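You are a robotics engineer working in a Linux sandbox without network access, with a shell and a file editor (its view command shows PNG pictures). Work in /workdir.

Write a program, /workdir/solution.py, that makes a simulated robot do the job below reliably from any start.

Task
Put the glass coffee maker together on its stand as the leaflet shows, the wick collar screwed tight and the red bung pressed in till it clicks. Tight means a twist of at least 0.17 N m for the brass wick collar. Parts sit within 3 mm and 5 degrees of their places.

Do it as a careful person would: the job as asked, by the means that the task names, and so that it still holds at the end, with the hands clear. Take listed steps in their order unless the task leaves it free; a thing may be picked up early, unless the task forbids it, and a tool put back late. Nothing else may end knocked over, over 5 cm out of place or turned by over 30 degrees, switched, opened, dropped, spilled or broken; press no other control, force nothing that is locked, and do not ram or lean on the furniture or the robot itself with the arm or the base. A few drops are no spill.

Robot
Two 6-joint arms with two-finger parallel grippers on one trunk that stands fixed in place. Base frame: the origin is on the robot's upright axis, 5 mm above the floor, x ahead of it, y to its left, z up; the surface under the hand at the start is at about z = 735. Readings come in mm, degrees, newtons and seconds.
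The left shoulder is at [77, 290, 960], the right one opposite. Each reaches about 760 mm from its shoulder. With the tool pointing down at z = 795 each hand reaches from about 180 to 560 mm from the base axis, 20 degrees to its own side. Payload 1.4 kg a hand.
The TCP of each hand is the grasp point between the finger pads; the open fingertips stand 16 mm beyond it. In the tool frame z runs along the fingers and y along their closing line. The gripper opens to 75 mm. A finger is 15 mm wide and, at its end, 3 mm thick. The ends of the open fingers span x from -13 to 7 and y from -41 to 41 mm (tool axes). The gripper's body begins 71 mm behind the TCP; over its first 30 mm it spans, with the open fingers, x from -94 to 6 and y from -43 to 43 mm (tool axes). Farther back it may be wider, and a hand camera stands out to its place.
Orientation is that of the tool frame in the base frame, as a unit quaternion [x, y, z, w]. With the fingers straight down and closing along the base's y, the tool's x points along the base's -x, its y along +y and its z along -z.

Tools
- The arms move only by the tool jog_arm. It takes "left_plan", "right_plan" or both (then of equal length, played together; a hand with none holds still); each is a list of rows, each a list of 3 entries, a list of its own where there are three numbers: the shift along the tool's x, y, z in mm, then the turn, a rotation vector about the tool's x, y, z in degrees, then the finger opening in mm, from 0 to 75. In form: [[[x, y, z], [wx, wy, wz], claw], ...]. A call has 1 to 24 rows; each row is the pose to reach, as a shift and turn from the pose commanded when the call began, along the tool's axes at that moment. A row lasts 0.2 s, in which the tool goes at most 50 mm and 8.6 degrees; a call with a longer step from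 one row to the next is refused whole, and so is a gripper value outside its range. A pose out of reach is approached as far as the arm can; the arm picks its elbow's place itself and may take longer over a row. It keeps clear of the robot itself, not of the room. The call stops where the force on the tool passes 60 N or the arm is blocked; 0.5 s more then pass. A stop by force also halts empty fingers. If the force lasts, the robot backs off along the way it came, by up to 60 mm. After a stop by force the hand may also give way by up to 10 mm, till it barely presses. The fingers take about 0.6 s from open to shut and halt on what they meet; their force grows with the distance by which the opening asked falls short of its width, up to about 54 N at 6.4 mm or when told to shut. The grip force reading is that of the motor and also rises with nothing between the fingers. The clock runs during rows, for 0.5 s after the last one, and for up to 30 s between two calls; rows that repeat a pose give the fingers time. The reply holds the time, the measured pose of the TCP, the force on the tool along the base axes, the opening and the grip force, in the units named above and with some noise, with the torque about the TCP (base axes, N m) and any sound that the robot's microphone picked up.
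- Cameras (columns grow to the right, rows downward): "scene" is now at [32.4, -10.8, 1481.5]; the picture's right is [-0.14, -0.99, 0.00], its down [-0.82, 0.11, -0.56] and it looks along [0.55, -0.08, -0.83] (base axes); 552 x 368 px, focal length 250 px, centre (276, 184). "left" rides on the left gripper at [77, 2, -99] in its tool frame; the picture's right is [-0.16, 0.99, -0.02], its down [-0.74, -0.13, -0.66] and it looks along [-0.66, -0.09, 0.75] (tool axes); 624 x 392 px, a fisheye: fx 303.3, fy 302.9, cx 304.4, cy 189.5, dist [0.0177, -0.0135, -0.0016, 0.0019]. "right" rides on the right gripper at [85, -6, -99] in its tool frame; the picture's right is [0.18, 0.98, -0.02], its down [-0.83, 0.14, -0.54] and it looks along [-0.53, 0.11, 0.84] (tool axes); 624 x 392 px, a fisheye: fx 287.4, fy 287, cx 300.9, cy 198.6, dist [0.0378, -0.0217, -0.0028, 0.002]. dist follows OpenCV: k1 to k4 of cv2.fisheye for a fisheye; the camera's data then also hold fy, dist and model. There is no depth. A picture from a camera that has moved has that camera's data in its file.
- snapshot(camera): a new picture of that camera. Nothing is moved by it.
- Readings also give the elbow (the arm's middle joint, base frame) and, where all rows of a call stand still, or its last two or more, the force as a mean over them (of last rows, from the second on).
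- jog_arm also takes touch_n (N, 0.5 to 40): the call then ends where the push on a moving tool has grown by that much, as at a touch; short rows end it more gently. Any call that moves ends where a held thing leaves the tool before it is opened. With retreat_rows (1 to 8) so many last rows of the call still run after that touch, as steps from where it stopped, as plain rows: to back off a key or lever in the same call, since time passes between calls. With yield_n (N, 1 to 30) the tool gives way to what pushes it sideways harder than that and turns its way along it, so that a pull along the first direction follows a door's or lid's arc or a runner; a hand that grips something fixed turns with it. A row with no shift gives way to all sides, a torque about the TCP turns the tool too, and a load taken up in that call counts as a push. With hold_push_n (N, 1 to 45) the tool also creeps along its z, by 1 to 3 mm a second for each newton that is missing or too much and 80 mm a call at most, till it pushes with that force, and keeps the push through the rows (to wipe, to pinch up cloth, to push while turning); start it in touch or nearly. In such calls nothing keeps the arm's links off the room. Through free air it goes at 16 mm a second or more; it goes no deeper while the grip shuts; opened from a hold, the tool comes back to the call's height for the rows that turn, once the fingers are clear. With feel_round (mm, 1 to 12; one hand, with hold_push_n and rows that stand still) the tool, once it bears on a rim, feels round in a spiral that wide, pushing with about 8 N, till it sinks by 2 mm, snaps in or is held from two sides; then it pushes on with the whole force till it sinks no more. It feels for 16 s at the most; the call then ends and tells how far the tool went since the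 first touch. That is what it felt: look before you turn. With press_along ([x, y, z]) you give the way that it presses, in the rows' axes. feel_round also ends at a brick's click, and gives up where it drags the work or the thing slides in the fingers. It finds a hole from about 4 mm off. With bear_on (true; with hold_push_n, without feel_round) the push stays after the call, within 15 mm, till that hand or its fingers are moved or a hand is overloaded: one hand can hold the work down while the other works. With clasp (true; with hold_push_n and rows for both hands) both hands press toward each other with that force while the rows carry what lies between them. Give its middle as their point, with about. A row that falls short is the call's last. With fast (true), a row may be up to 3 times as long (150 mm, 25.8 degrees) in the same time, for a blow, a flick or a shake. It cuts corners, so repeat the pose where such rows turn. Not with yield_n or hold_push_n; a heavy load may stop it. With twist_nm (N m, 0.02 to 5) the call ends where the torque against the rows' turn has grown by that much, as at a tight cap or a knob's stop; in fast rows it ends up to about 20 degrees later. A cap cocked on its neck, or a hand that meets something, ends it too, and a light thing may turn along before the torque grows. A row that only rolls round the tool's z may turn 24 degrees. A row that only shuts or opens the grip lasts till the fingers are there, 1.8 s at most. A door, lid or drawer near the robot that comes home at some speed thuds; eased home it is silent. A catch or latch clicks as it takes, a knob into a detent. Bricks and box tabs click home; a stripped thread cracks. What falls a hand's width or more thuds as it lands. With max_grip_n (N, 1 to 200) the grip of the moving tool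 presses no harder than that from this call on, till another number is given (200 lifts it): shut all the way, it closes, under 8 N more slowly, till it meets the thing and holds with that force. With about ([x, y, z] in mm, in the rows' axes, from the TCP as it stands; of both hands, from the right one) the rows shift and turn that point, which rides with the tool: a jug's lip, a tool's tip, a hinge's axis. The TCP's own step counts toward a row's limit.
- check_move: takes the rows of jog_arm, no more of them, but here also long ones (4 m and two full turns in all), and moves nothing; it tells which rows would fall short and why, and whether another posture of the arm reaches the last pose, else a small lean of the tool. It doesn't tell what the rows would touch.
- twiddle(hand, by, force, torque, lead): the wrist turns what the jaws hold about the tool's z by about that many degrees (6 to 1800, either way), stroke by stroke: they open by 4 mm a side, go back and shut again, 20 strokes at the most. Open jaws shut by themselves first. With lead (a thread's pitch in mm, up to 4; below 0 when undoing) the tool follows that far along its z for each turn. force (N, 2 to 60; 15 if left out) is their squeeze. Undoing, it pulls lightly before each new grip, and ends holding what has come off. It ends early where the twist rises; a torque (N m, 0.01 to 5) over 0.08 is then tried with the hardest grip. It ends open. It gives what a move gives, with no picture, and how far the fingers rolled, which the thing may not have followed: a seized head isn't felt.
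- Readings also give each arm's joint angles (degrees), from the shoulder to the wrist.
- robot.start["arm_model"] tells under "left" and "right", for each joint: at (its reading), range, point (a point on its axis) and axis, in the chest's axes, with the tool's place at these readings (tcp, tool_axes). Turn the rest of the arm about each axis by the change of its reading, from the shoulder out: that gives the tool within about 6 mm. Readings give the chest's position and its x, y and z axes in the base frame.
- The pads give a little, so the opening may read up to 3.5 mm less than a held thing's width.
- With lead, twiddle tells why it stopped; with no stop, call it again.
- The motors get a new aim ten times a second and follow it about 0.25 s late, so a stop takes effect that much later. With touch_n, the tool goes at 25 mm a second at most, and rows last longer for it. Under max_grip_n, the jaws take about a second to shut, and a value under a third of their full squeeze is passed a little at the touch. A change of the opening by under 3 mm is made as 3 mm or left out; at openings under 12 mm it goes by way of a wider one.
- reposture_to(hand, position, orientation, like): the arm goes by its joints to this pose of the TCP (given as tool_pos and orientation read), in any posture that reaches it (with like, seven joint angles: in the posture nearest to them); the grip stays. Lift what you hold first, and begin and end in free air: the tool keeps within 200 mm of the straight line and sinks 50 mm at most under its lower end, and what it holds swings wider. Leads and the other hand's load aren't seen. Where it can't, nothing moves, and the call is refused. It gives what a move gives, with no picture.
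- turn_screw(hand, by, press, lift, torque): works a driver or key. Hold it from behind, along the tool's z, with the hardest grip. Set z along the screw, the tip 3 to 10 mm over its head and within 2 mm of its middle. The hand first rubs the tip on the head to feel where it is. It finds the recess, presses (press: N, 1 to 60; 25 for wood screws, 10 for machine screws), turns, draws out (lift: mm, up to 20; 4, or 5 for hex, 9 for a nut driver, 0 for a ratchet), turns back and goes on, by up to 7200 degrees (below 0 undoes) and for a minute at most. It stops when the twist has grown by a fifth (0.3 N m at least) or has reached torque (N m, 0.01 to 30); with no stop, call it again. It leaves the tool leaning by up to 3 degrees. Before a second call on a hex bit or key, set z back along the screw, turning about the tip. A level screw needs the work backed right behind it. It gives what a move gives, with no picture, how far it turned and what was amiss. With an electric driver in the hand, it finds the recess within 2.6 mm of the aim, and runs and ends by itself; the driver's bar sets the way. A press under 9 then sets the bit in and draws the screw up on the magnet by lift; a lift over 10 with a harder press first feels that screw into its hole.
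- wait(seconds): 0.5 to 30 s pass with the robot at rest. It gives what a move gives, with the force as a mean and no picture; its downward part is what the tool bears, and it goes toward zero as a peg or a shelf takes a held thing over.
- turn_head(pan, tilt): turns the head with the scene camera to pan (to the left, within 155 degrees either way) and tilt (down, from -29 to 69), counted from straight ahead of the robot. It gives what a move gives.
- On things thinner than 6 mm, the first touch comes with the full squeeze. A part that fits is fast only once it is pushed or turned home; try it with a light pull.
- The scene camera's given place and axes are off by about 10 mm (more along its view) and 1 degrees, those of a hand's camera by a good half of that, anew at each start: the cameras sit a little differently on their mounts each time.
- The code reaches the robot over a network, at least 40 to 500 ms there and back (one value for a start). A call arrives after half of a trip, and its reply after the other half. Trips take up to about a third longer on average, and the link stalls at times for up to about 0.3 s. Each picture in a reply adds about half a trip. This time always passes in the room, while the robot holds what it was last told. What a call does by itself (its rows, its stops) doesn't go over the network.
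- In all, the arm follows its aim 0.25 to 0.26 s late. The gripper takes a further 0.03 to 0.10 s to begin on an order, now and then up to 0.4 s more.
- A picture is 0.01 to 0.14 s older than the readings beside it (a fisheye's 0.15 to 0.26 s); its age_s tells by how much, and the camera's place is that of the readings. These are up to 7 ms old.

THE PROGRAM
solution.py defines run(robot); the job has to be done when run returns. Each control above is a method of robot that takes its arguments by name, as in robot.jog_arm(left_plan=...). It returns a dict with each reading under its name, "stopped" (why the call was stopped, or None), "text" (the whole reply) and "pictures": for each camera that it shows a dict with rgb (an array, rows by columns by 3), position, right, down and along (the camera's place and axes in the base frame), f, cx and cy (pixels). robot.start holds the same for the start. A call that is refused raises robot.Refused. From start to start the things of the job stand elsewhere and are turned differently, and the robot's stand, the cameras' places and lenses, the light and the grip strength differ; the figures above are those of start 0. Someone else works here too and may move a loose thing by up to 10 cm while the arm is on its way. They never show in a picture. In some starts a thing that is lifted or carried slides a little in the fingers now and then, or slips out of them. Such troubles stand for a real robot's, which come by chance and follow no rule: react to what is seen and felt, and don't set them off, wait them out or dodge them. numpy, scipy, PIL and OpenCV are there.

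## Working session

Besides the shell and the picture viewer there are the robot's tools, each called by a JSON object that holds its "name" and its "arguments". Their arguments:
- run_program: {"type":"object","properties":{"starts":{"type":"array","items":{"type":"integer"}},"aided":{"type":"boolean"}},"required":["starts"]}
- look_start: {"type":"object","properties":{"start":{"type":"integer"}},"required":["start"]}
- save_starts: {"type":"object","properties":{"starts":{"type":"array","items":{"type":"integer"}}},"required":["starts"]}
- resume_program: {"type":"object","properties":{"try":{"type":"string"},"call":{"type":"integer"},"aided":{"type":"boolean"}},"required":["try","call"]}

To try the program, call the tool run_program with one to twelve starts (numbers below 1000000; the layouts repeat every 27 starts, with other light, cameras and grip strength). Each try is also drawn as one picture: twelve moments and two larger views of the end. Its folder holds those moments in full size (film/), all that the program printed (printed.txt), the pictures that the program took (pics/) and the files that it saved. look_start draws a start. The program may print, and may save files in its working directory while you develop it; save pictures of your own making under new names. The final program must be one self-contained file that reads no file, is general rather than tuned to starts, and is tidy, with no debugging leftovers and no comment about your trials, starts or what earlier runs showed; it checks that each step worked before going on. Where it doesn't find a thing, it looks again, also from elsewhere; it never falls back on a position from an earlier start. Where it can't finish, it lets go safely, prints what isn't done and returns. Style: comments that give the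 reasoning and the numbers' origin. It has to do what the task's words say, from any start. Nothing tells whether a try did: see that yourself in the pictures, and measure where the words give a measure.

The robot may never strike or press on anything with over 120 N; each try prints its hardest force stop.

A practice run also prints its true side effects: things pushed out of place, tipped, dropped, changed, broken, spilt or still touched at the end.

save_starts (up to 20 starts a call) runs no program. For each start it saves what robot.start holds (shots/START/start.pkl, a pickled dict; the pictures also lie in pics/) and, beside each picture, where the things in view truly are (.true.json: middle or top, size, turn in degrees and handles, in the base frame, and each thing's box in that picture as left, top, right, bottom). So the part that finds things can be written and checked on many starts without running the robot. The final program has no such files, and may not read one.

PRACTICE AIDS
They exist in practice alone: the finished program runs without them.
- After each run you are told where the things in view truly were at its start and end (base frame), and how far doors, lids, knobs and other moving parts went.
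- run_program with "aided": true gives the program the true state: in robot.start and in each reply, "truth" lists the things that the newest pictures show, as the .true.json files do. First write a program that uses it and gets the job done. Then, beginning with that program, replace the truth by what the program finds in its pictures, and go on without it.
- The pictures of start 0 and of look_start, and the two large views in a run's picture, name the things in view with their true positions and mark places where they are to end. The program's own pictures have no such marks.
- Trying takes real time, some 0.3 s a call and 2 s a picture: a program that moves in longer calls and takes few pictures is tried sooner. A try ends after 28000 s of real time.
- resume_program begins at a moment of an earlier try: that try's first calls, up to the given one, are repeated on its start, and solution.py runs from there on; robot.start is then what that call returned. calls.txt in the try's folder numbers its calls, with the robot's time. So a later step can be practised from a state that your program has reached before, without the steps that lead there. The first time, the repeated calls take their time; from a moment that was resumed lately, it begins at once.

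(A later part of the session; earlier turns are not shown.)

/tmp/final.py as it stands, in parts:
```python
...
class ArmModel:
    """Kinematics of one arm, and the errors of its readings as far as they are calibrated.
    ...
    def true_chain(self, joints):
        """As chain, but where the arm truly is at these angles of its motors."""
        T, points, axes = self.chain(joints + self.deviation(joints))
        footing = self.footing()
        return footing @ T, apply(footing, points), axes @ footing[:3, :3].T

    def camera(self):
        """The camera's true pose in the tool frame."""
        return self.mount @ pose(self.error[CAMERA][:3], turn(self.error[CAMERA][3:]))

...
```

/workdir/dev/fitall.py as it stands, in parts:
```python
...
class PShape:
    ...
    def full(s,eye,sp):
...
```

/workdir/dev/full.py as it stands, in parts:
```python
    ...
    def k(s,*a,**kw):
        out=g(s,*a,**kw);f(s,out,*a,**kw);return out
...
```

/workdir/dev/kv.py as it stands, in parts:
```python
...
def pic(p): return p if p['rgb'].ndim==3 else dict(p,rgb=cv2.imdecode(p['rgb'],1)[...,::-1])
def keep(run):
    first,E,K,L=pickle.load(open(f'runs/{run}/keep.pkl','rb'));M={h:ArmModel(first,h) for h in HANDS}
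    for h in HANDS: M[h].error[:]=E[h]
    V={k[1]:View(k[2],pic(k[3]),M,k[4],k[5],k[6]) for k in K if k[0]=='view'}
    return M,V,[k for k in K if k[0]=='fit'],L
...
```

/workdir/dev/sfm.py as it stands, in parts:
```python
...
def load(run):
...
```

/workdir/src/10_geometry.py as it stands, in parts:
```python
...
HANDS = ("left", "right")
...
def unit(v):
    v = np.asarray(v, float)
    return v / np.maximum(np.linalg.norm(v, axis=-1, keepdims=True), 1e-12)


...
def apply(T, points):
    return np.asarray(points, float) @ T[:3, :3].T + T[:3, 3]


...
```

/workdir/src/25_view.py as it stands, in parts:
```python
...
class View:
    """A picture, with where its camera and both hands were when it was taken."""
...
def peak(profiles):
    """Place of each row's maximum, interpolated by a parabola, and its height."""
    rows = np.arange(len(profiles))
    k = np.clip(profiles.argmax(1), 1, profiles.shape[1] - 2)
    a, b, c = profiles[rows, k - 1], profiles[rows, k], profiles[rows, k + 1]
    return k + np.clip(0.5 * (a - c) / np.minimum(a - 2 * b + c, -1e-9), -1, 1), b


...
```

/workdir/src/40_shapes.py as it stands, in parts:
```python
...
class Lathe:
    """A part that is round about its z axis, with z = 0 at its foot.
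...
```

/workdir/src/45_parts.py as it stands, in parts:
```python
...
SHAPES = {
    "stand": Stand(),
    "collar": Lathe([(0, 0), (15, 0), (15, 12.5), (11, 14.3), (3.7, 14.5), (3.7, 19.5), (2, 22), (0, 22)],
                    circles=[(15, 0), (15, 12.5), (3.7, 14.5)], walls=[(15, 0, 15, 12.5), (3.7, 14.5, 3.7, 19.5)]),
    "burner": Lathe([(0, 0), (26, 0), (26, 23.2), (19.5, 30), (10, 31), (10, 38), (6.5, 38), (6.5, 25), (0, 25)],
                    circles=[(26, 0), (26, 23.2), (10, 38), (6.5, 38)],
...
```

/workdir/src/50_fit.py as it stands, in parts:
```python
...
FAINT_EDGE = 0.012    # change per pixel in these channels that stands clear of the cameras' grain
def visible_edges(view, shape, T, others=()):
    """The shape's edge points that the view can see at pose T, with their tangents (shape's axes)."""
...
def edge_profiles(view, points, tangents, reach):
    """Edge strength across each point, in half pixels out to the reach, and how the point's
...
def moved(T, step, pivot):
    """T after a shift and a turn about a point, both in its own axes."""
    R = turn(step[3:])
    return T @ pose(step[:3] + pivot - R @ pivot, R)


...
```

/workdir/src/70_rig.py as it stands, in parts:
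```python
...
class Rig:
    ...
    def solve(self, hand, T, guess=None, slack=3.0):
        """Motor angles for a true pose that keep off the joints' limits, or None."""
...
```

```bash
cd /workdir && cat src/50_fit.py src/25_view.py; cat dev/full.py; cat dev/x21.py dev/mk.sh
```

```text
# ---------------------------------------------------- fitting shapes to edges

# Brightness and two colour differences of the smoothed picture; colour counts for more, because
# shading and reflections change it less.
CHANNELS = np.array([[0.33, 0.34, 0.33], [1.0, -1.0, 0.0], [0.5, 0.5, -1.0]], np.float32)
FAINT_EDGE = 0.012    # change per pixel in these channels that stands clear of the cameras' grain


def visible_edges(view, shape, T, others=()):
    """The shape's edge points that the view can see at pose T, with their tangents (shape's axes)."""
    eye = apply(inverse(T), view.T[:3, 3])
    points, tangents = shape.edges(eye, max(1.0, np.linalg.norm(eye - [0, 0, shape.height / 2]) / 130))
    seen = view.sees(apply(T, points))
    points, tangents = points[seen], tangents[seen]
    sight = points[:, None] + np.r_[1.5:40:1.5, 40:200:4][:, None] * unit(eye - points)[:, None]
    seen = shape.distance(sight).min(1, initial=1) > -0.45
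    sight = apply(T, sight)
    for other, place in others:
        seen &= other.distance(apply(inverse(place), sight)).min(1, initial=1) > 0.3
    hand = OTHER[view.name]
    seen &= ~in_gripper(apply(inverse(view.hands[hand]), sight), view.widths[hand], 1.5).any(1)
    centres, radii = arm_balls(view.models[hand], *view.arms[hand][:2])
    centres, rays = apply(inverse(T), centres) - eye, points - eye
    share = np.clip(rays @ centres.T / (rays ** 2).sum(1, keepdims=True), 0, 1)
    seen &= (np.linalg.norm(share[..., None] * rays[:, None] - centres, axis=-1) > radii).all(1)
    return points[seen], tangents[seen]


def edge_profiles(view, points, tangents, reach):
    """Edge strength across each point, in half pixels out to the reach, and how the point's
    distance across its edge changes per mm that it moves (base axes)."""
    q = apply(inverse(view.T), points)
    J = view.lens.jacobian(q) @ view.T[:3, :3].T
    along = unit((J @ tangents[..., None])[..., 0])
    across = along[:, ::-1] * [1, -1]
    line = view.lens.project(q)[:, None] + np.arange(-reach - 0.5, reach + 0.6, 0.5)[:, None] * across[:, None]
    colour = sum(sample(view.smooth, line + k * along[:, None]) for k in (-1, 0, 1)) @ CHANNELS.T / 3
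    return np.linalg.norm(colour[:, 2:] - colour[:, :-2], axis=-1), (across[:, None] @ J)[:, 0]


def moved(T, step, pivot):
    """T after a shift and a turn about a point, both in its own axes."""
    R = turn(step[3:])
    return T @ pose(step[:3] + pivot - R @ pivot, R)


Fit = namedtuple("Fit", "T share count")    # a pose, the share of the edge points found in place, the number in view


def fit_shape(shape, start, spread, sightings, pivot=(0, 0, 0)):
    """Fit a pose to the edges in one or more views.

    spread is how far the start may be off: shifts and turns (about pivot) in the shape's axes, zero
    for what is known. A sighting is (view, frame, others): the pose is sought in that frame, such
    as the hand that holds the part, and others are the (shape, pose) pairs that may hide it.
    """
    pivot, spread = np.asarray(pivot, float), np.maximum(np.asarray(spread, float), 1e-4)
    random = np.random.default_rng(0)

    def measure(state, edges, reach):
        profiles, rows = [], []
        for (view, frame, _), (points, tangents) in zip(sightings, edges):
            if len(points):
                T = frame @ moved(start, state, pivot)
                strength, gradient = edge_profiles(view, apply(T, points), tangents @ T[:3, :3].T, reach)
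                gradient = gradient @ (frame @ start)[:3, :3]
                profiles.append(strength)
                rows.append(np.c_[gradient, np.radians(np.cross((points - pivot) @ turn(state[3:]).T, gradient))])
        return np.vstack(profiles), np.vstack(rows)

    def find_edges(state):
        edges = [visible_edges(view, shape, frame @ moved(start, state, pivot), others)
                 for view, frame, others in sightings]
        return edges if sum(len(points) for points, _ in edges) >= 12 else None

    state = np.zeros(6)
    # Search: score a cloud of poses by the edges that they would lie on, and narrow it round the best.
    for scale in (1.0, 0.4):
        edges = find_edges(state)
        if edges is None:
            return Fit(start, 0.0, 0)
        reach = 40 if scale == 1 else 20
        profiles, J = measure(state, edges, reach)
        if len(J) > 500:
            chosen = random.choice(len(J), 500, replace=False)
            profiles, J = profiles[chosen], J[chosen]
        ridges = np.maximum(profiles - 0.7 * ndimage.uniform_filter1d(profiles, 9), 0)
        ridges = ridges / (ridges + FAINT_EDGE)
        # The few edges that alone pin the pose in some direction count for more than the many alike.
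        say = np.sqrt((J @ np.linalg.inv(J.T @ J + np.diag(0.3 * len(J) / spread ** 2)) * J).sum(1))
        cloud = random.normal(size=(2500, 6)) * spread * scale
        cloud[0] = 0
        for blur, jitter in ((3.0, 0.3), (2.0, 0.15), (1.2, 0.07), (0.8, 0.03), (0.8, 0.0)):
            index = np.clip(2 * (cloud @ J.T + reach) + 0.5, 0, 4 * reach).astype(int)
            score = ndimage.gaussian_filter1d(ridges, blur)[np.arange(len(J)), index] @ say / say.sum()
            best = cloud[np.argsort(0.002 * (((state + cloud) / spread) ** 2).sum(1) - score)[:40]]
            cloud = np.vstack([best, np.repeat(best, 15, 0) + random.normal(size=(600, 6)) * spread * scale * jitter])
        state = state + best[0]
    # Polish: least squares on the nearest edges, with strays weighted down.
    edges = find_edges(state) or edges
    for tolerance in (1.0, 0.7, 0.5, 0.5):
        profiles, J = measure(state, edges, 2)
        place, height = peak(profiles)
        miss = 0.5 * place - 2
        found = (np.abs(miss) < 1.6) & (height > FAINT_EDGE)
        weight = found * height / (height + 3 * FAINT_EDGE) / (1 + (miss / tolerance) ** 2) ** 2
        information = J.T @ (J * weight[:, None]) + np.diag(spread ** -2)
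        state = state + np.linalg.solve(information, J.T @ (weight * miss) - state / spread ** 2)
    fitting = found & (np.abs(miss) < 0.8)
    return Fit(moved(start, state, pivot), float(fitting.mean()), len(fitting))


# ------------------------------------------------------ gripper and pictures

# Outline of a finger as the hand's camera sees it, measured from pictures at several openings:
# tool x, distance outward from the pad's face, tool z. It runs down the slanted far edge of the
# inner face, round the tip and back up the outer edge.
FINGER_OUTLINE = np.array([[-44.6, 1.9, -30.0], [-18.1, 0.15, -0.3], [-5.2, 0.15, 14.2], [5.1, 0.2, 14.2],
                           [5.7, 2.7, 14.2], [5.9, 7.6, -13.5], [6.05, 21.5, -47.1]])
# The same as functions of z: x of the far edge, and the inner and outer face's distance from the pad's.
FINGER_FAR_EDGE = ([-57, -44, -30, -0.3, 14.2], [-94, -66, -44.6, -18.1, -5.2])
FINGER_SPLAY = ([-66, 0], [4, 0])
FINGER_THICKNESS = ([-66, -47.1, -13.5, 14.2], [27, 21.5, 7.6, 2.7])


def in_gripper(points, width, margin=0.0):
    """Which points (tool axes) lie in the fingers, the gripper's body or the wrist."""
    x, y, z = points[..., 0], np.abs(points[..., 1]), points[..., 2]
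    far_edge, thickness = np.interp(z - margin, *FINGER_FAR_EDGE), np.interp(z - margin, *FINGER_THICKNESS)
    splay = np.interp(z, *FINGER_SPLAY)
    finger = ((z < 14.2 + margin) & (z > -71) & (x < 6 + margin) & (x > far_edge - margin)
              & (y > width / 2 + splay - margin) & (y < width / 2 + thickness + margin))
    body = (z < -58 + margin) & (z > -101) & (np.abs(x + 44) < 50 + margin) & (y < max(45, width / 2 + 27) + margin)
    wrist = (z <= -101) & (z > -260) & (np.hypot(x + 44, y) < 32 + margin)
    return finger | body | wrist


def gripper_depth(lens, mount, width, shape):
    """Per pixel, the distance to the hand's own gripper: infinite where the view is free."""
    rows, columns = np.mgrid[0:shape[0]:2, 0:shape[1]:2]
    rays = (lens.rays(np.dstack([columns, rows])) @ mount[:3, :3].T).astype(np.float32)
    depth = np.full(rows.shape, np.inf, np.float32)
    # A ray can enter only through the face toward the camera (x = 6) or a finger's inner face.
    with np.errstate(divide="ignore", invalid="ignore"):
        entries = [(5.9 - mount[0, 3]) / rays[..., 0]]
        entries += [(np.sign(rays[..., 1]) * (width / 2 + inset) - mount[1, 3]) / rays[..., 1]
                    for inset in (0.3, 1.2, 2.5, 4.1)]
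    for t in entries + [np.full(rows.shape, d, np.float32) for d in (90, 110, 130)]:
        t = np.clip(np.nan_to_num(t), 0, 400)
        hit = in_gripper(mount[:3, 3] + t[..., None] * rays, width)
        depth[hit] = np.minimum(depth[hit], t[hit])
    return cv2.resize(cv2.erode(depth, np.ones((3, 3))), shape[::-1], interpolation=cv2.INTER_NEAREST)


class View:
    """A picture, with where its camera and both hands were when it was taken."""

    def __init__(self, name, picture, models, joints, widths, loads=()):
        self.name, self.rgb, self.lens = name, np.ascontiguousarray(picture["rgb"]), Lens(picture)
        self.models, self.joints, self.widths, self.loads = models, dict(joints), dict(widths), dict(loads)
        self.T = camera_pose(picture)
        self.features = self.depth = None
        self.open = np.ones(self.rgb.shape[:2], bool)
        # The square root evens out the contrast of dark and bright things.
        self.smooth = cv2.GaussianBlur(np.sqrt(self.rgb.astype(np.float32) / 255), (0, 0), 0.7)
        self.place()
        if name in HANDS:
            self.mask_gripper()

    def place(self):
        """Work out the true poses of the hands and the camera anew, with the calibration as it stands."""
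        self.arms = {hand: self.models[hand].true_chain(self.joints[hand]) for hand in HANDS}
        self.hands = {hand: arm[0] for hand, arm in self.arms.items()}
        if self.name in HANDS:
            self.T = self.hands[self.name] @ self.models[self.name].camera()

    def mask_gripper(self):
        lens, shape = self.lens, self.rgb.shape[:2]
        self.depth = gripper_depth(lens, self.models[self.name].camera(), self.widths[self.name], shape)
        rows, columns = np.indices(shape)
        self.depth[np.hypot(columns - lens.c[0], rows - lens.c[1]) > 1.08 * lens.f[0]] = 0    # the dark corners
        self.open = np.isinf(self.depth)

    def pixels(self, points):
        return self.lens.project(apply(inverse(self.T), points))

    def sees(self, points):
        """Which points lie in the picture and not behind the hand's own gripper."""
        q = apply(inverse(self.T), points)
        uv = np.round(self.lens.project(q)).astype(int)
        size = np.array(self.rgb.shape[1::-1])
        seen = (q[..., 2] > 5) & ((uv > 2) & (uv < size - 3)).all(-1)
        if self.depth is not None:
            uv = np.clip(uv, 0, size - 1)
            seen &= np.linalg.norm(q, axis=-1) < self.depth[uv[..., 1], uv[..., 0]] - 2
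        return seen


def sample(image, pixels):
    """Bilinear samples of an image at an array of pixel positions (rows by columns by 2)."""
    pixels = pixels.astype(np.float32)
    return cv2.remap(image, pixels[..., 0], pixels[..., 1], cv2.INTER_LINEAR, borderMode=cv2.BORDER_REPLICATE)


def peak(profiles):
    """Place of each row's maximum, interpolated by a parabola, and its height."""
    rows = np.arange(len(profiles))
    k = np.clip(profiles.argmax(1), 1, profiles.shape[1] - 2)
    a, b, c = profiles[rows, k - 1], profiles[rows, k], profiles[rows, k + 1]
    return k + np.clip(0.5 * (a - c) / np.minimum(a - 2 * b + c, -1e-9), -1, 1), b


def fit_mount(model, views):
    """The camera's error from the outline of the open fingers: (six values, information, share fitting).

    In the mean of many views the room blurs into a backdrop that is lighter than the fingers.
    """
    lens, width = views[0].lens, views[0].widths[model.hand]
    image = cv2.GaussianBlur(np.mean([v.rgb.max(2) for v in views], 0).astype(np.float32), (0, 0), 0.6)
    counts = np.maximum(2, np.linalg.norm(np.diff(FINGER_OUTLINE, axis=0), axis=1) // 1.5).astype(int)
    along = np.concatenate([i + (np.arange(n) + 0.5) / n for i, n in enumerate(counts)])
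    sides = np.repeat([1, -1], len(along))

    def outline(shift):
        finger = np.stack([np.interp(along + shift, range(len(FINGER_OUTLINE)), c) for c in FINGER_OUTLINE.T], 1)
        finger[:, 1] += width / 2
        return np.vstack([finger, finger * [1, -1, 1]])

    def pixels(error, points):
        return lens.project(apply(inverse(model.mount @ pose(error[:3], turn(error[3:]))), points))

    points, ahead, spread = outline(0), outline(0.01), ERROR_SPREAD[CAMERA]
    fits = []
    # A camera 12 mm off moves the outline by 30 px, so the search begins from a grid of shifts.
    for start in [[x, y, 0, 0, 0, 0] for x in (-8.0, 0.0, 8.0) for y in (-8.0, 0.0, 8.0)]:
        error = np.array(start)
        for reach in (20, 16, 12, 8, 5, 3, 2, 2):
            uv = pixels(error, points)
            outward = unit(pixels(error, ahead) - uv)[:, ::-1] * [1, -1] * sides[:, None]
            steps = np.arange(-reach - 0.5, reach + 0.6, 0.5)
            line = sample(image, uv[:, None] + steps[:, None] * outward[:, None])
            place, height = peak(line[:, 2:] - line[:, :-2])
            miss = 0.5 * place - reach
            weight = (height > 4) * (uv[:, 1] < image.shape[0] - 4) / (1 + (miss / max(0.3, reach / 3)) ** 2) / 0.3 ** 2
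            J = np.stack([((pixels(error + e, points) - uv) * outward).sum(1) / 0.01 for e in 0.01 * np.eye(6)], 1)
            information = J.T @ (J * weight[:, None])
            pull = J.T @ (weight * miss) - error / spread ** 2
            error = error + np.linalg.solve(information + np.diag(spread ** -2), pull)
        fits.append((error, information, float(np.mean((np.abs(miss) < 0.5) & (height > 4)))))
    return max(fits, key=lambda fit: fit[2])
trace(Job,'workplace','start_collar','run_down','lift_lamp','take_body','wrench','place_lamp','slide_lamp','assemble','press_bung','lay_aside','recover')
trace(Handler,'put_back','insert','enter','is_home','close_on','set_down','stopover','turn_over');trace(Sight,'review','check','measure_grip','refresh','tour')
Berth.__repr__=lambda s:str(s.position.round(1))
import traceback
def after(cls,n,f):
    g=getattr(cls,n)
    def k(s,*a,**kw):
        out=g(s,*a,**kw);f(s,out,*a,**kw);return out
    setattr(cls,n,k)
def tr(r,n):
    t=r.robot.truth.get('burner' if n=='lamp' else n);return '' if not t else f"| true {t['centre'][:2]} foot {t['foot_top_z'][0]} tilt {t['tilt']}"
def rel(r):
    t=r.robot.truth;return wrap(t['collar']['yaw']-t['burner']['yaw']) if 'collar' in t and 'burner' in t else ''
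after(Job,'twist',lambda s,t,h:log('   twist %.3f'%t))
def _fo(s,ok,h,poses,pace,force=(0,0,0),*a,**k):
    if all(s.opening[x]==0 for x in HANDS) and s.width(OTHER[h])>40: log('     w yaw %.1f'%hand_yaw(s.tool(h)),'M',s.reply[h+'_wrist_torque'][2],s.reply[OTHER[h]+'_wrist_torque'][2],'lag6 %.1f'%(s.aim[h]-s.motors[h])[5],'rel',rel(s))
    elif pace==5 and a: log('     lift F %.1f'%force[2],(s.tool(h)-poses[-1])[:3,3].round(1),'z %.0f'%s.tool(h)[2,3],'ang %.1f'%apart(s.tool(h),poses[-1])[1])
    elif s.opening[h]==27: log('     p',np.round(force[2]),s.tool(h)[:3,3].round(1),s.reply[h+'_force'],list(k),tr(s,'bung'))
after(Rig,'follow',_fo)
def _ea(s,o,h,T,rows=2):
    if rows>2: n,g=s.loads[h];log('   ease in',n,(s.held(h)[:3,3]-(T@g)[:3,3]).round(1),tr(s,n))
after(Rig,'ease',_ea)
after(Handler,'close_on',lambda s,o,h,n,*a,**k:log('   closed',o,s.rig.width(h),tr(s.rig,n),*(('rel',rel(s.rig),tr(s.rig,'collar')) if n=='lamp' else ())))
after(Sight,'measure_grip',lambda s,o,h:log('   grip',o,s.rig.held(h)[:3,3].round(1),'lean %.1f'%lean(s.rig.held(h)),tr(s.rig,s.rig.loads[h][0])))
after(Handler,'is_home',lambda s,o,n,h:log('   home',o,tr(s.rig,n)))
_ad=Rig.adapt
def _adapt(s,h):
    m=s.models[h];lag=m.chain(s.motors[h])[0][:3,3]-m.chain(s.aim[h]-s.drag[h])[0][:3,3]
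    if lag[2]>5 or np.hypot(*lag[:2])>7-0.5*min(lag[2],0): log('   LAG',h,lag.round(1),s.aim_unsure[h],list(s.loads))
    return _ad(s,h)
Rig.adapt=_adapt
_ff=Sight.find_fallen
def ff(s,n,v):
    q=QUIET[0];QUIET[0]=True
    try: f=_ff(s,n,v)
    finally: QUIET[0]=q
    log('   fallen',n,middle(n,f.T).round(1),'lean %.0f head %.0f share %.2f n %d'%(lean(f.T),bearing(f.T[:3,2]),f.share,f.count),tr(s.rig,n));return f
Sight.find_fallen=ff
def job_of(robot,path=None):
    r=begin(robot,path);j=Job.__new__(Job);j.rig,j.world=r,r.world;j.sight=Sight(r);j.handler=Handler(r,j.sight);return j
def go(robot,path=None,first=0,last=99,pre=None):
    j=job_of(robot,path);r=j.rig;cnt=[0]
    def wrapped(step):
        def f():
            try: step()
            except Exception as e:
                log('TROUBLE',r.robot.n,repr(e),' < '.join(f.name for f in traceback.extract_tb(e.__traceback__)[::-1] if len(f.name)>1));tell(r,*r.robot.fresh);cnt[0]+=1;mark(r,f'trouble{cnt[0]}');raise
        return f
    try:
        if pre: pre(j)
        for k,(text,step) in enumerate(j.steps()):
            if first<=k<=last:
                QUIET[0]=k==0
                if not j.attempt(text,wrapped(step)): log('FAILED',text);break
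                mark(r,f'step{k}')
                if k==0: log({n:T[:3,3].round(1).tolist() for n,T in r.world.places.items()});tell(r,*r.robot.truth)
        j.attempt('clear',wrapped(j.withdraw))
    finally: finish(r)
def run(robot): go(robot,'/workdir/runs/039_start29/state_step8.pkl',9,9)
#!/bin/sh
cd /workdir; cat src/[1-8]*.py src/90_job.py dev/h.py dev/full.py "$1" > solution.py; python3 -m py_compile solution.py
```

```bash
cd /workdir && cat dev/h.py | head -80; cat dev/lib.py; ls dev
```

```text
# dev harness appended after src: recording
import pickle,time
np.set_printoptions(precision=2,suppress=True,linewidth=200)
def tpose(t): return pose(t['centre'][:2]+[t['foot_top_z'][0]],turn([0,0,t['yaw']+90]))@pose([12.1,0,0]) if 'stand' in t['name'] else pose(t['centre'][:2]+[t['foot_top_z'][0]])
class Spy:
    def __init__(s,robot): s.robot=robot;s.start=robot.start;s.Refused=robot.Refused;s.n=0;s.truth={};s.log=[];s.fresh=[];s.note(robot.start)
    def note(s,r):
        for t in r.get('truth') or []: s.truth[t['name'].split()[-1]]=t
    def __getattr__(s,name):
        def f(**k):
            r=getattr(s.robot,name)(**k);s.n+=1;s.note(r)
            if name=='snapshot': s.last=r['pictures'][k['camera']];s.fresh=[t['name'].split()[-1] for t in r.get('truth') or []]
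            s.log.append((name,k,{a:b for a,b in r.items() if a not in('pictures','text')}))
            extra={a:b for a,b in r.items() if not a.startswith(('left_','right_','chest','head','text','truth','pictures','time_s','stopped in','stops so far','taken')) and 'joints allow' not in a and b is not None}
            if extra: log('   !',s.n,extra)
            return r
        return f
LOG=open('dbg.txt','w');KEEP=[]
def log(*a): print(*a,file=LOG,flush=True)
def nameof(sh): return next((n for n,s in SHAPES.items() if s is sh),None) or '^'+nameof(sh.shape)
_fit=fit_shape;QUIET=[False]
def fit_shape(shape,start,spread,sightings,pivot=(0,0,0)):
    f=_fit(shape,start,spread,sightings,pivot)
    if not QUIET[0]:
        log('     fit %-8s'%nameof(shape),[getattr(s[0],'no',-1) for s in sightings],'d',(apply(f.T,pivot)-apply(start,pivot)).round(1),'rot',turn_of(f.T[:3,:3]@start[:3,:3].T).round(1),'share %.2f n %d'%(f.share,f.count))
        KEEP.append(('fit',nameof(shape),getattr(shape,'level',None),start,spread,pivot,f.T,[(getattr(v,'no',-1),fr,[(n,T) for s,T in o for n in SHAPES if SHAPES[n] is s]) for v,fr,o in sightings]))
    return f
_look=Rig.look
def look(s,h):
    v=_look(s,h);v.no=s.robot.n
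    KEEP.append(('view',v.no,h,dict(s.robot.last,rgb=cv2.imencode('.jpg',s.robot.last['rgb'][...,::-1],[cv2.IMWRITE_JPEG_QUALITY,98,cv2.IMWRITE_JPEG_SAMPLING_FACTOR,cv2.IMWRITE_JPEG_SAMPLING_FACTOR_444])[1]),v.joints,v.widths,v.loads));return v
Rig.look=look
def trace(cls,*names):
    for n in names:
        def mk(f,n):
            def g(s,*a,**k):
                r=getattr(s,'rig',s);log(f'{r.robot.n} {r.reply["time_s"]:.0f}s >{n}',*[x.round(1) if isinstance(x,np.ndarray) and x.ndim==1 else x for x in a if not(isinstance(x,(list,np.ndarray)) and np.ndim(x)!=1) and not (isinstance(x,list) and x and isinstance(x[0],View))])
                return f(s,*a,**k)
            return g
        if hasattr(cls,n): setattr(cls,n,mk(getattr(cls,n),n))
trace(Handler,'pick','put','release','bring','fetch','line_up','lower');trace(Sight,'search','watch')
def say(r,h,tag=''):
    T=r.tool(h);p=r.reply
    log(f"{r.robot.n} {p['time_s']:6.1f} {tag:10s} p",T[:3,3].round(1),'z',(T[:3,2]*57.3).round(1),'yaw %.1f'%hand_yaw(T),'F',p[h+'_force'],'M',p[h+'_wrist_torque'],'w',p[h+'_width'],p[h+'_grasp_force'],*(('held',r.held(h)[:3,3].round(1)) if h in r.loads else ()))
def tell(r,*names):
    for n in names:
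        t=r.robot.truth.get(n)
        if t: log('      truth',n,'' if n in r.robot.fresh else '(old)',t['centre'],'yaw',t['yaw'],'tilt',t['tilt'],t['foot_top_z'])
def state(r):
    w=r.world
    return dict(start=r.first,err={h:r.models[h].error for h in HANDS},rig={k:getattr(r,k) for k in 'motors aim aim_unsure play drag bias opening loads span heard barred'.split()},reply={k:v for k,v in r.reply.items() if k!='pictures'},
      top=w.top,table=w.table,places=w.places,loose=w.loose,fixtures=[(s.radius,s.height,T) for s,T in w.fixtures],clutter=None if w.clutter is None else np.array(w.clutter.data),truth=r.robot.truth,n=r.robot.n)
def mark(r,tag): pickle.dump(state(r),open(f'state_{tag}.pkl','wb'));log('== mark',tag,'call',r.robot.n);log('   time',r.reply['time_s'])
def restore(robot,path):
    d=pickle.load(open(path,'rb'));w=World();r=Rig(type('R0',(),dict(start=d['start'])),w);r.robot=robot;r.first=d['start'];r.reply=d['reply']
    for h in HANDS: r.models[h].error[:]=d['err'][h]
    for k,v in d['rig'].items(): setattr(r,k,v)
    w.table,w.places,w.loose=d['table'],d['places'],d['loose'];w.fixtures=[(cylinder(a,b),T) for a,b,T in d['fixtures']];w.clutter=None if d['clutter'] is None else cKDTree(d['clutter'])
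    w.top=d['top'] if 'top' in d else pickle.load(open('/workdir/dev/top11.pkl','rb'))
    if 'tube' not in w.places: w.places['tube'],w.places['socket']=w.fixtures[0][1],w.fixtures[1][1];w.fixtures=[(RACK_BOARD,w.fixtures[3][1])]
    robot.truth=d['truth'];robot.n=d['n'];return r
def begin(robot,path=None):
    spy=Spy(robot)
    if path: r=restore(spy,path)
    else: r=Rig(spy,World());r.first=robot.start
    return r
def finish(r): pickle.dump((r.first,{h:r.models[h].error for h in HANDS},KEEP,r.robot.log),open('keep.pkl','wb'))
import glob,pickle,sys,time,os
import numpy as np
np.set_printoptions(precision=2,suppress=True,linewidth=200)
for _f in sorted(glob.glob('/workdir/src/*.py')): exec(compile(open(_f).read(),_f,'exec'))
__pycache__
all.pkl
armv.py
ba.py
base0.py
base1.py
calls.py
cam.py
dry.py
dry2.py
dry3.py
dryall.sh
dryv.py
e1.py
e2.py
e3.py
e4.py
ed.py
endrel.py
endst.py
final_042.py
fitall.py
fitfinger.py
fitkin.py
full.py
fun1.pkl
fun4.pkl
fun5.pkl
fun6.pkl
fun7.pkl
h.py
judge.py
kin.py
kv.py
lag.py
ld.py
lib.py
lint.py
mk.sh
mont.py
mounts.pkl
odd.py
pnp.py
pnp2.py
pnp3.py
sfm.py
sv.py
t1.py
t10.py
t11.py
t14.py
t15.py
t2.py
t20.py
t21.py
t22.py
t23.py
t24.py
t25.py
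t26.py
t27.py
t28.py
t29.py
t3.py
t30.py
t31.py
t32.py
t33.py
t34.py
t35.py
t4.py
t5.py
t6.py
t7.py
t8.py
t9.py
t_cal.py
t_fall.py
t_fit.py
tfit.py
top11.pkl
vw.py
w0.pkl
w1.pkl
w10.pkl
w11.pkl
w12.pkl
w13.pkl
w2.pkl
w3.pkl
w4.pkl
w5.pkl
w6.pkl
w7.pkl
w8.pkl
w9.pkl
x1.py
x10.py
x11.py
x12.py
x13.py
x14.py
x15.py
x16.py
x17.py
x18.py
x19.py
x2.py
x20.py
x21.py
x22.py
x3.py
x4.py
x5.py
x6.py
x7.py
x8.py
x9.py
```

```bash
cd /workdir && cat > dev/met_get.py <<'EOF'
# collect close views of stand / globe etc. with their fitted poses
exec(open('dev/kv.py').read().split("if __name")[0])
import multiprocessing as mp
def job(run):
    first,E,K,L=pickle.load(open(f'{run}/keep.pkl','rb'));M={h:ArmModel(first,h) for h in HANDS}
    for h in HANDS: M[h].error[:]=E[h]
    KV={k[1]:k for k in K if k[0]=='view'};out={}
    for f in K:
        if f[0]=='fit':
            _,n,level,start,spread,pivot,T,S=f
            for no,fr,o in S:
                if no in KV: out[n.strip('^'),no]=(fr@T,o)
    return run,first,E,{no:KV[no] for _,no in out},out
runs=sorted(glob.glob('runs/044_*')+glob.glob('runs/039_*'))
R=mp.Pool(4).map(job,runs)
for r in R: r[1].pop('pictures',None) if False else None
pickle.dump(R,open('/tmp/met.pkl','wb'))
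import collections
print(collections.Counter(n for r in R for n,_ in r[4]))
EOF
time python3 dev/met_get.py; ls -la /tmp/met.pkl; nproc
```

```text
Counter({'bung': 556, 'globe': 497, 'stand': 491, 'funnel': 460, 'lid': 390, 'lamp': 293, 'collar': 214, 'burner': 210, 'rod': 204})
-rw-r--r-- 1 agent agent 301659823 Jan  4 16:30 /tmp/met.pkl
2
real	0m3.625s
user	0m2.171s
sys	0m1.478s
```

```bash
cd /workdir && cat > dev/met.py <<'EOF'
exec(open('dev/kv.py').read().split("if __name")[0])
name=sys.argv[1];far=float(sys.argv[2]);sh=SHAPES[name]
R=pickle.load(open('/tmp/met.pkl','rb'));items=[]
rng=np.random.default_rng(0)
for run,first,E,KV,out in R:
    M={h:ArmModel(first,h) for h in HANDS}
    for h in HANDS: M[h].error[:]=E[h]
    c=[]
    for (n,no),(T,o) in out.items():
        if n==name:
            k=KV[no];cam=M[k[2]].true_chain(k[4][k[2]])[0]@M[k[2]].camera()
            if np.linalg.norm(cam[:3,3]-apply(T,[0,0,sh.height/2]))<far: c.append((k,T,o))
    for i in rng.permutation(len(c))[:12]:
        k,T,o=c[i];items.append([View(k[2],pic(k[3]),M,k[4],k[5],k[6]),T,[(SHAPES[a],b) for a,b in o]])
print(len(items))
# features
feats=[]
def lathe_feats(L,off,tag):
    for r,z in L.circles: feats.append(dict(tag=f'{tag} circle {r},{z}',kind='c',L=Lathe.__new__(Lathe),c=(r,z),off=off,n=2))
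    for w in L.walls: feats.append(dict(tag=f'{tag} wall {np.round(w,1)}',kind='w',L=Lathe.__new__(Lathe),w=w,off=off,n=1+2*(tag=='post')))
if name=='stand':
    lathe_feats(sh.ring,np.zeros(3),'ring');lathe_feats(sh.post,sh.post_place,'post')
    for l in sh.lines: feats.append(dict(tag=f'line {l}',kind='l',l=l,n=2))
else: lathe_feats(sh,np.zeros(3),name)
k=0
for f in feats: f['i']=k;k+=f['n']
N=k;theta=np.zeros(N)
class One:
    def __init__(s,f): s.f=f;s.height=sh.height;s.distance=sh.distance
    def edges(s,eye,sp):
        f=s.f
        if f['kind']=='l':
            P,Tn=[],[]
            for line in (f['l'],f['l']*[1,-1,1,1,-1,1]):
                n=int(np.linalg.norm(line[3:]-line[:3])/sp)+1;P.append(line[:3]+(np.arange(n)[:,None]+.5)/n*(line[3:]-line[:3]));Tn.append(np.tile(unit(line[3:]-line[:3]),(n,1)))
            return np.vstack(P),np.vstack(Tn)
        L=f['L'];L.circles=[f['c']] if f['kind']=='c' else [];L.walls=[f['w']] if f['kind']=='w' else []
        P,Tn=L.edges(eye-f['off'],sp);return P+f['off'],Tn
data=[]
for v,T,o in items:
    Ps,Ts,Ds,Fi=[],[],[],[]
    for fi,f in enumerate(feats):
        P,Tn=visible_edges(v,One(f),T,o)
        if not len(P): continue
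        D=np.zeros((len(P),3,N));i=f['i']
        if f['kind']=='l':
            d=unit(f['l'][3:]-f['l'][:3])
            if abs(d[0])>0.5: D[:,1,i]=np.sign(P[:,1])
            else: D[:,0,i]=1
            D[:,2,i+1]=1
        else:
            D[:,:,i]=unit((P-f['off'])*[1,1,0])
            if f['kind']=='c': D[:,2,i+1]=1
            elif f['n']==3: D[:,0,i+1]=1;D[:,1,i+2]=1
        Ps.append(P);Ts.append(Tn);Ds.append(D);Fi.append(np.full(len(P),fi))
    if Ps and sum(map(len,Ps))>60: data.append(dict(v=v,T=T,P=np.vstack(Ps),Tn=np.vstack(Ts),D=np.vstack(Ds),F=np.concatenate(Fi),s=np.zeros(6)))
print(len(data))
piv=np.array([0,0,sh.height/2]);sp=np.array([2,2,2,.7,.7,.7 if name=='stand' else 1e-3])
for reach,tol in ((5,2),(5,2),(4,1.5),(3,1),(3,1),(2,.7),(2,.5),(2,.5)):
    H=np.eye(N)/3**2*30;g=-theta/3**2*30;keep=[];stat=np.zeros((len(feats),2))
    for d in data:
        T=moved(d['T'],d['s'],piv);P=d['P']+d['D']@theta
        prof,G=edge_profiles(d['v'],apply(T,P),d['Tn']@T[:3,:3].T,reach);G=G@T[:3,:3]
        pl,h=peak(prof);miss=.5*pl-reach;ok=(abs(miss)<reach-.4)&(h>FAINT_EDGE);w=ok*h/(h+3*FAINT_EDGE)/(1+(miss/tol)**2)**2
        A=np.c_[G,np.radians(np.cross(P-piv,G))];B=np.einsum('ni,nij->nj',G,d['D'])
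        Haa=A.T@(A*w[:,None])+np.diag(sp**-2.)*10;ga=A.T@(w*miss)-d['s']/sp**2*10;Hab=A.T@(B*w[:,None])
        Hi=np.linalg.inv(Haa);H+=B.T@(B*w[:,None])-Hab.T@Hi@Hab;g+=B.T@(w*miss)-Hab.T@Hi@ga;keep.append((Hi,ga,Hab))
        np.add.at(stat,d['F'],np.c_[np.ones(len(P)),ok&(abs(miss)<.8)])
    dt=np.linalg.solve(H,g);theta+=dt
    for d,(Hi,ga,Hab) in zip(data,keep): d['s']+=Hi@(ga-Hab@dt)
    print(reach,'share %.3f'%(stat[:,1].sum()/stat[:,0].sum()))
for f,s in zip(feats,stat): print(f"{f['tag']:60s}",theta[f['i']:f['i']+f['n']],'n %d share %.2f'%(s[0],s[1]/max(s[0],1)))
EOF
time python3 dev/met.py stand 330
```

```text
202
159
5 share 0.632
5 share 0.693
4 share 0.727
3 share 0.767
3 share 0.773
2 share 0.813
2 share 0.812
2 share 0.809
ring circle 37,84                                            [-0.23 -0.09] n 12799 share 0.66
ring circle 37,74.5                                          [-0.32 -0.16] n 7082 share 0.87
ring circle 30.5,84                                          [0.09 0.13] n 9723 share 0.57
ring circle 29.5,74.5                                        [-0.06 -0.02] n 1383 share 0.85
ring wall [37.  74.5 37.  84. ]                              [-0.33] n 1069 share 0.79
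post wall [ 5.2 25.   5.2 72. ]                              [ 0.12  2.42 -0.11] n 3931 share 0.87
line [-97.   0.  13. -97.  40.  13.]                         [-0.18  0.25] n 4228 share 0.98
line [-79.  58.  13.  55.  58.  13.]                         [0.05 0.16] n 13825 share 0.96
line [73. 40. 13. 73.  0. 13.]                               [-0.49  0.11] n 3014 share 0.93
line [-97.   0.   0. -97.  40.   0.]                         [-0.17 -0.29] n 3051 share 0.97
line [-79.  58.   0.  55.  58.   0.]                         [-0.12 -0.42] n 5079 share 0.73
line [-20.   26.4  19.   25.   26.4  19. ]                   [-0.08  0.1 ] n 3621 share 0.94
line [26.5 25.  19.  26.5  0.  19. ]                         [-0.78 -0.33] n 1459 share 0.94
line [-20.   26.4  13.   25.   26.4  13. ]                   [0.2  0.77] n 1256 share 0.70
line [26.5 25.  13.  26.5  0.  13. ]                         [1.89 0.08] n 1104 share 0.53
line [-40.   31.5  19.  -24.   27.2  19. ]                   [ 0.73 -0.03] n 1746 share 0.90
real	0m18.783s
user	0m17.328s
sys	0m1.010s
```

```bash
cd /workdir && time python3 dev/met.py globe 300; python3 dev/met.py funnel 330
```

```text
204
200
5 share 0.524
5 share 0.560
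4 share 0.595
3 share 0.659
3 share 0.670
2 share 0.715
2 share 0.712
2 share 0.705
globe circle 27,0                                            [-0.05 -0.1 ] n 2109 share 0.73
globe circle 36,9                                            [-0.24  2.26] n 5166 share 0.76
globe circle 36,11.3                                         [-0.25 -0.04] n 5368 share 0.77
globe circle 21.2,93                                         [-0.19 -0.09] n 8252 share 0.89
globe circle 21.2,122.3                                      [-0.24  0.01] n 7131 share 0.82
globe circle 17.7,125                                        [ 0.06 -0.36] n 5166 share 0.51
globe wall [ 21.2  93.   21.2 122.3]                         [-0.] n 5651 share 0.77
globe wall [33.  13.  38.2 20.1]                             [0.89] n 870 share 0.41
globe wall [38.2 20.1 41.9 28. ]                             [0.79] n 1076 share 0.47
globe wall [41.9 28.  43.9 36.6]                             [0.56] n 1526 share 0.48
globe wall [43.9 36.6 44.2 45.3]                             [0.51] n 1391 share 0.53
globe wall [44.2 45.3 42.8 53.9]                             [0.49] n 1880 share 0.59
globe wall [42.8 53.9 39.7 62.1]                             [0.45] n 1937 share 0.60
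globe wall [39.7 62.1 35.1 69.6]                             [0.47] n 1959 share 0.53
globe wall [35.1 69.6 29.1 75.9]                             [0.6] n 1777 share 0.56
globe wall [29.1 75.9 21.9 81. ]                             [0.72] n 1292 share 0.49
204
200
5 share 0.519
5 share 0.551
4 share 0.586
3 share 0.623
3 share 0.624
2 share 0.666
2 share 0.663
2 share 0.659
funnel circle 6,0                                            [-0.19 -0.32] n 358 share 0.43
funnel circle 13,100                                         [-0.06 -0.27] n 3194 share 0.58
funnel circle 36.7,184                                       [-0.24  0.1 ] n 10672 share 0.84
funnel circle 36.7,192                                       [-0.15  0.01] n 13973 share 0.68
funnel circle 33,192                                         [1.74 0.05] n 9667 share 0.62
funnel wall [ 36.7 184.   36.7 192. ]                        [-0.09] n 1661 share 0.72
funnel wall [ 36 138  36 184]                                [0.16] n 10124 share 0.64
funnel wall [ 13 111  36 138]                                [-0.68] n 6590 share 0.34
funnel wall [ 13 100  13 111]                                [-0.04] n 1602 share 0.72
funnel wall [  6   0   6 100]                                [-0.15] n 4781 share 0.76
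real	0m17.157s
user	0m15.914s
sys	0m0.928s
```

```bash
cd /workdir && (for n in bung lid rod; do python3 dev/met.py $n 300 | grep -v '^[2-5] share'; done > /tmp/m1.txt &  for n in collar burner lamp; do python3 dev/met.py $n 280| grep -v '^[2-5] share'; done > /tmp/m2.txt; wait); cat /tmp/m1.txt /tmp/m2.txt
```

```text
204
168
bung circle 15.2,0                                           [-0.26 -0.32] n 3123 share 0.87
bung circle 22,14.3                                          [-0.24  0.26] n 7468 share 0.80
bung circle 22,26.7                                          [0.   0.01] n 13473 share 0.77
bung circle 8,26.7                                           [0.28 0.1 ] n 5079 share 0.82
bung wall [17.4  4.  17.4 14.3]                              [-0.06] n 787 share 0.77
bung wall [22.  14.3 22.  26.7]                              [-0.05] n 1946 share 0.93
200
186
lid circle 30,0                                              [ 0.05 -0.1 ] n 9229 share 0.92
lid circle 38,6.6                                            [-0.09  0.06] n 14715 share 0.75
lid circle 38,9.6                                            [0.02 0.07] n 25175 share 0.83
lid circle 11,33                                             [-0.13 -0.17] n 3653 share 0.66
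lid wall [11 18 11 33]                                       [-0.31] n 1368 share 0.79
173
173
rod circle 3.7,97.5                                          [-0.89 -0.17] n 2223 share 0.62
rod wall [ 3.3  3.   3.3 23. ]                               [-0.15] n 3839 share 0.91
rod wall [ 5.4 26.  11.3 35. ]                               [0.57] n 2440 share 0.74
rod wall [11.3 35.   3.8 42. ]                               [0.74] n 2288 share 0.76
rod wall [ 3.8 42.   3.8 77. ]                               [-0.01] n 8796 share 0.98
rod wall [ 6.6 79.   6.6 96. ]                               [-0.] n 1941 share 0.68
143
137
collar circle 15,0                                           [-0.09 -0.31] n 4747 share 0.84
collar circle 15,12.5                                        [-0.03  0.06] n 8583 share 0.91
collar circle 3.7,14.5                                       [0.   0.05] n 1473 share 0.91
collar wall [15.   0.  15.  12.5]                            [-0.21] n 947 share 0.75
collar wall [ 3.7 14.5  3.7 19.5]                            [0.12] n 1014 share 0.89
123
119
burner circle 26,0                                           [-0.73 -0.54] n 6245 share 0.56
burner circle 26,23.2                                        [0.04 0.09] n 8824 share 0.85
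burner circle 10,38                                          [-0.87 -1.08] n 2672 share 0.39
burner circle 6.5,38                                         [ 0.43 -0.16] n 1602 share 0.92
burner wall [26.   0.  26.  23.2]                            [-0.27] n 3543 share 0.45
burner wall [26.  23.2 19.5 30. ]                            [0.28] n 525 share 0.80
burner wall [10 31 10 38]                                    [0.42] n 594 share 0.58
204
204
lamp circle 26,0                                             [-0.64 -0.4 ] n 12815 share 0.62
lamp circle 26,23.2                                          [0.07 0.22] n 16819 share 0.81
lamp circle 15,30.5                                          [-0.03 -0.52] n 6687 share 0.60
lamp circle 15,43                                            [ 0. -0.] n 11610 share 0.73
lamp circle 3.7,45                                           [-0.12  0.25] n 1851 share 0.85
lamp wall [26.   0.  26.  23.2]                              [-0.1] n 7287 share 0.61
lamp wall [26.  23.2 19.5 30. ]                              [0.31] n 1168 share 0.74
lamp wall [15.  30.5 15.  43. ]                              [0.19] n 2621 share 0.77
lamp wall [ 3.7 45.   3.7 50. ]                              [0.02] n 1289 share 0.84
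```

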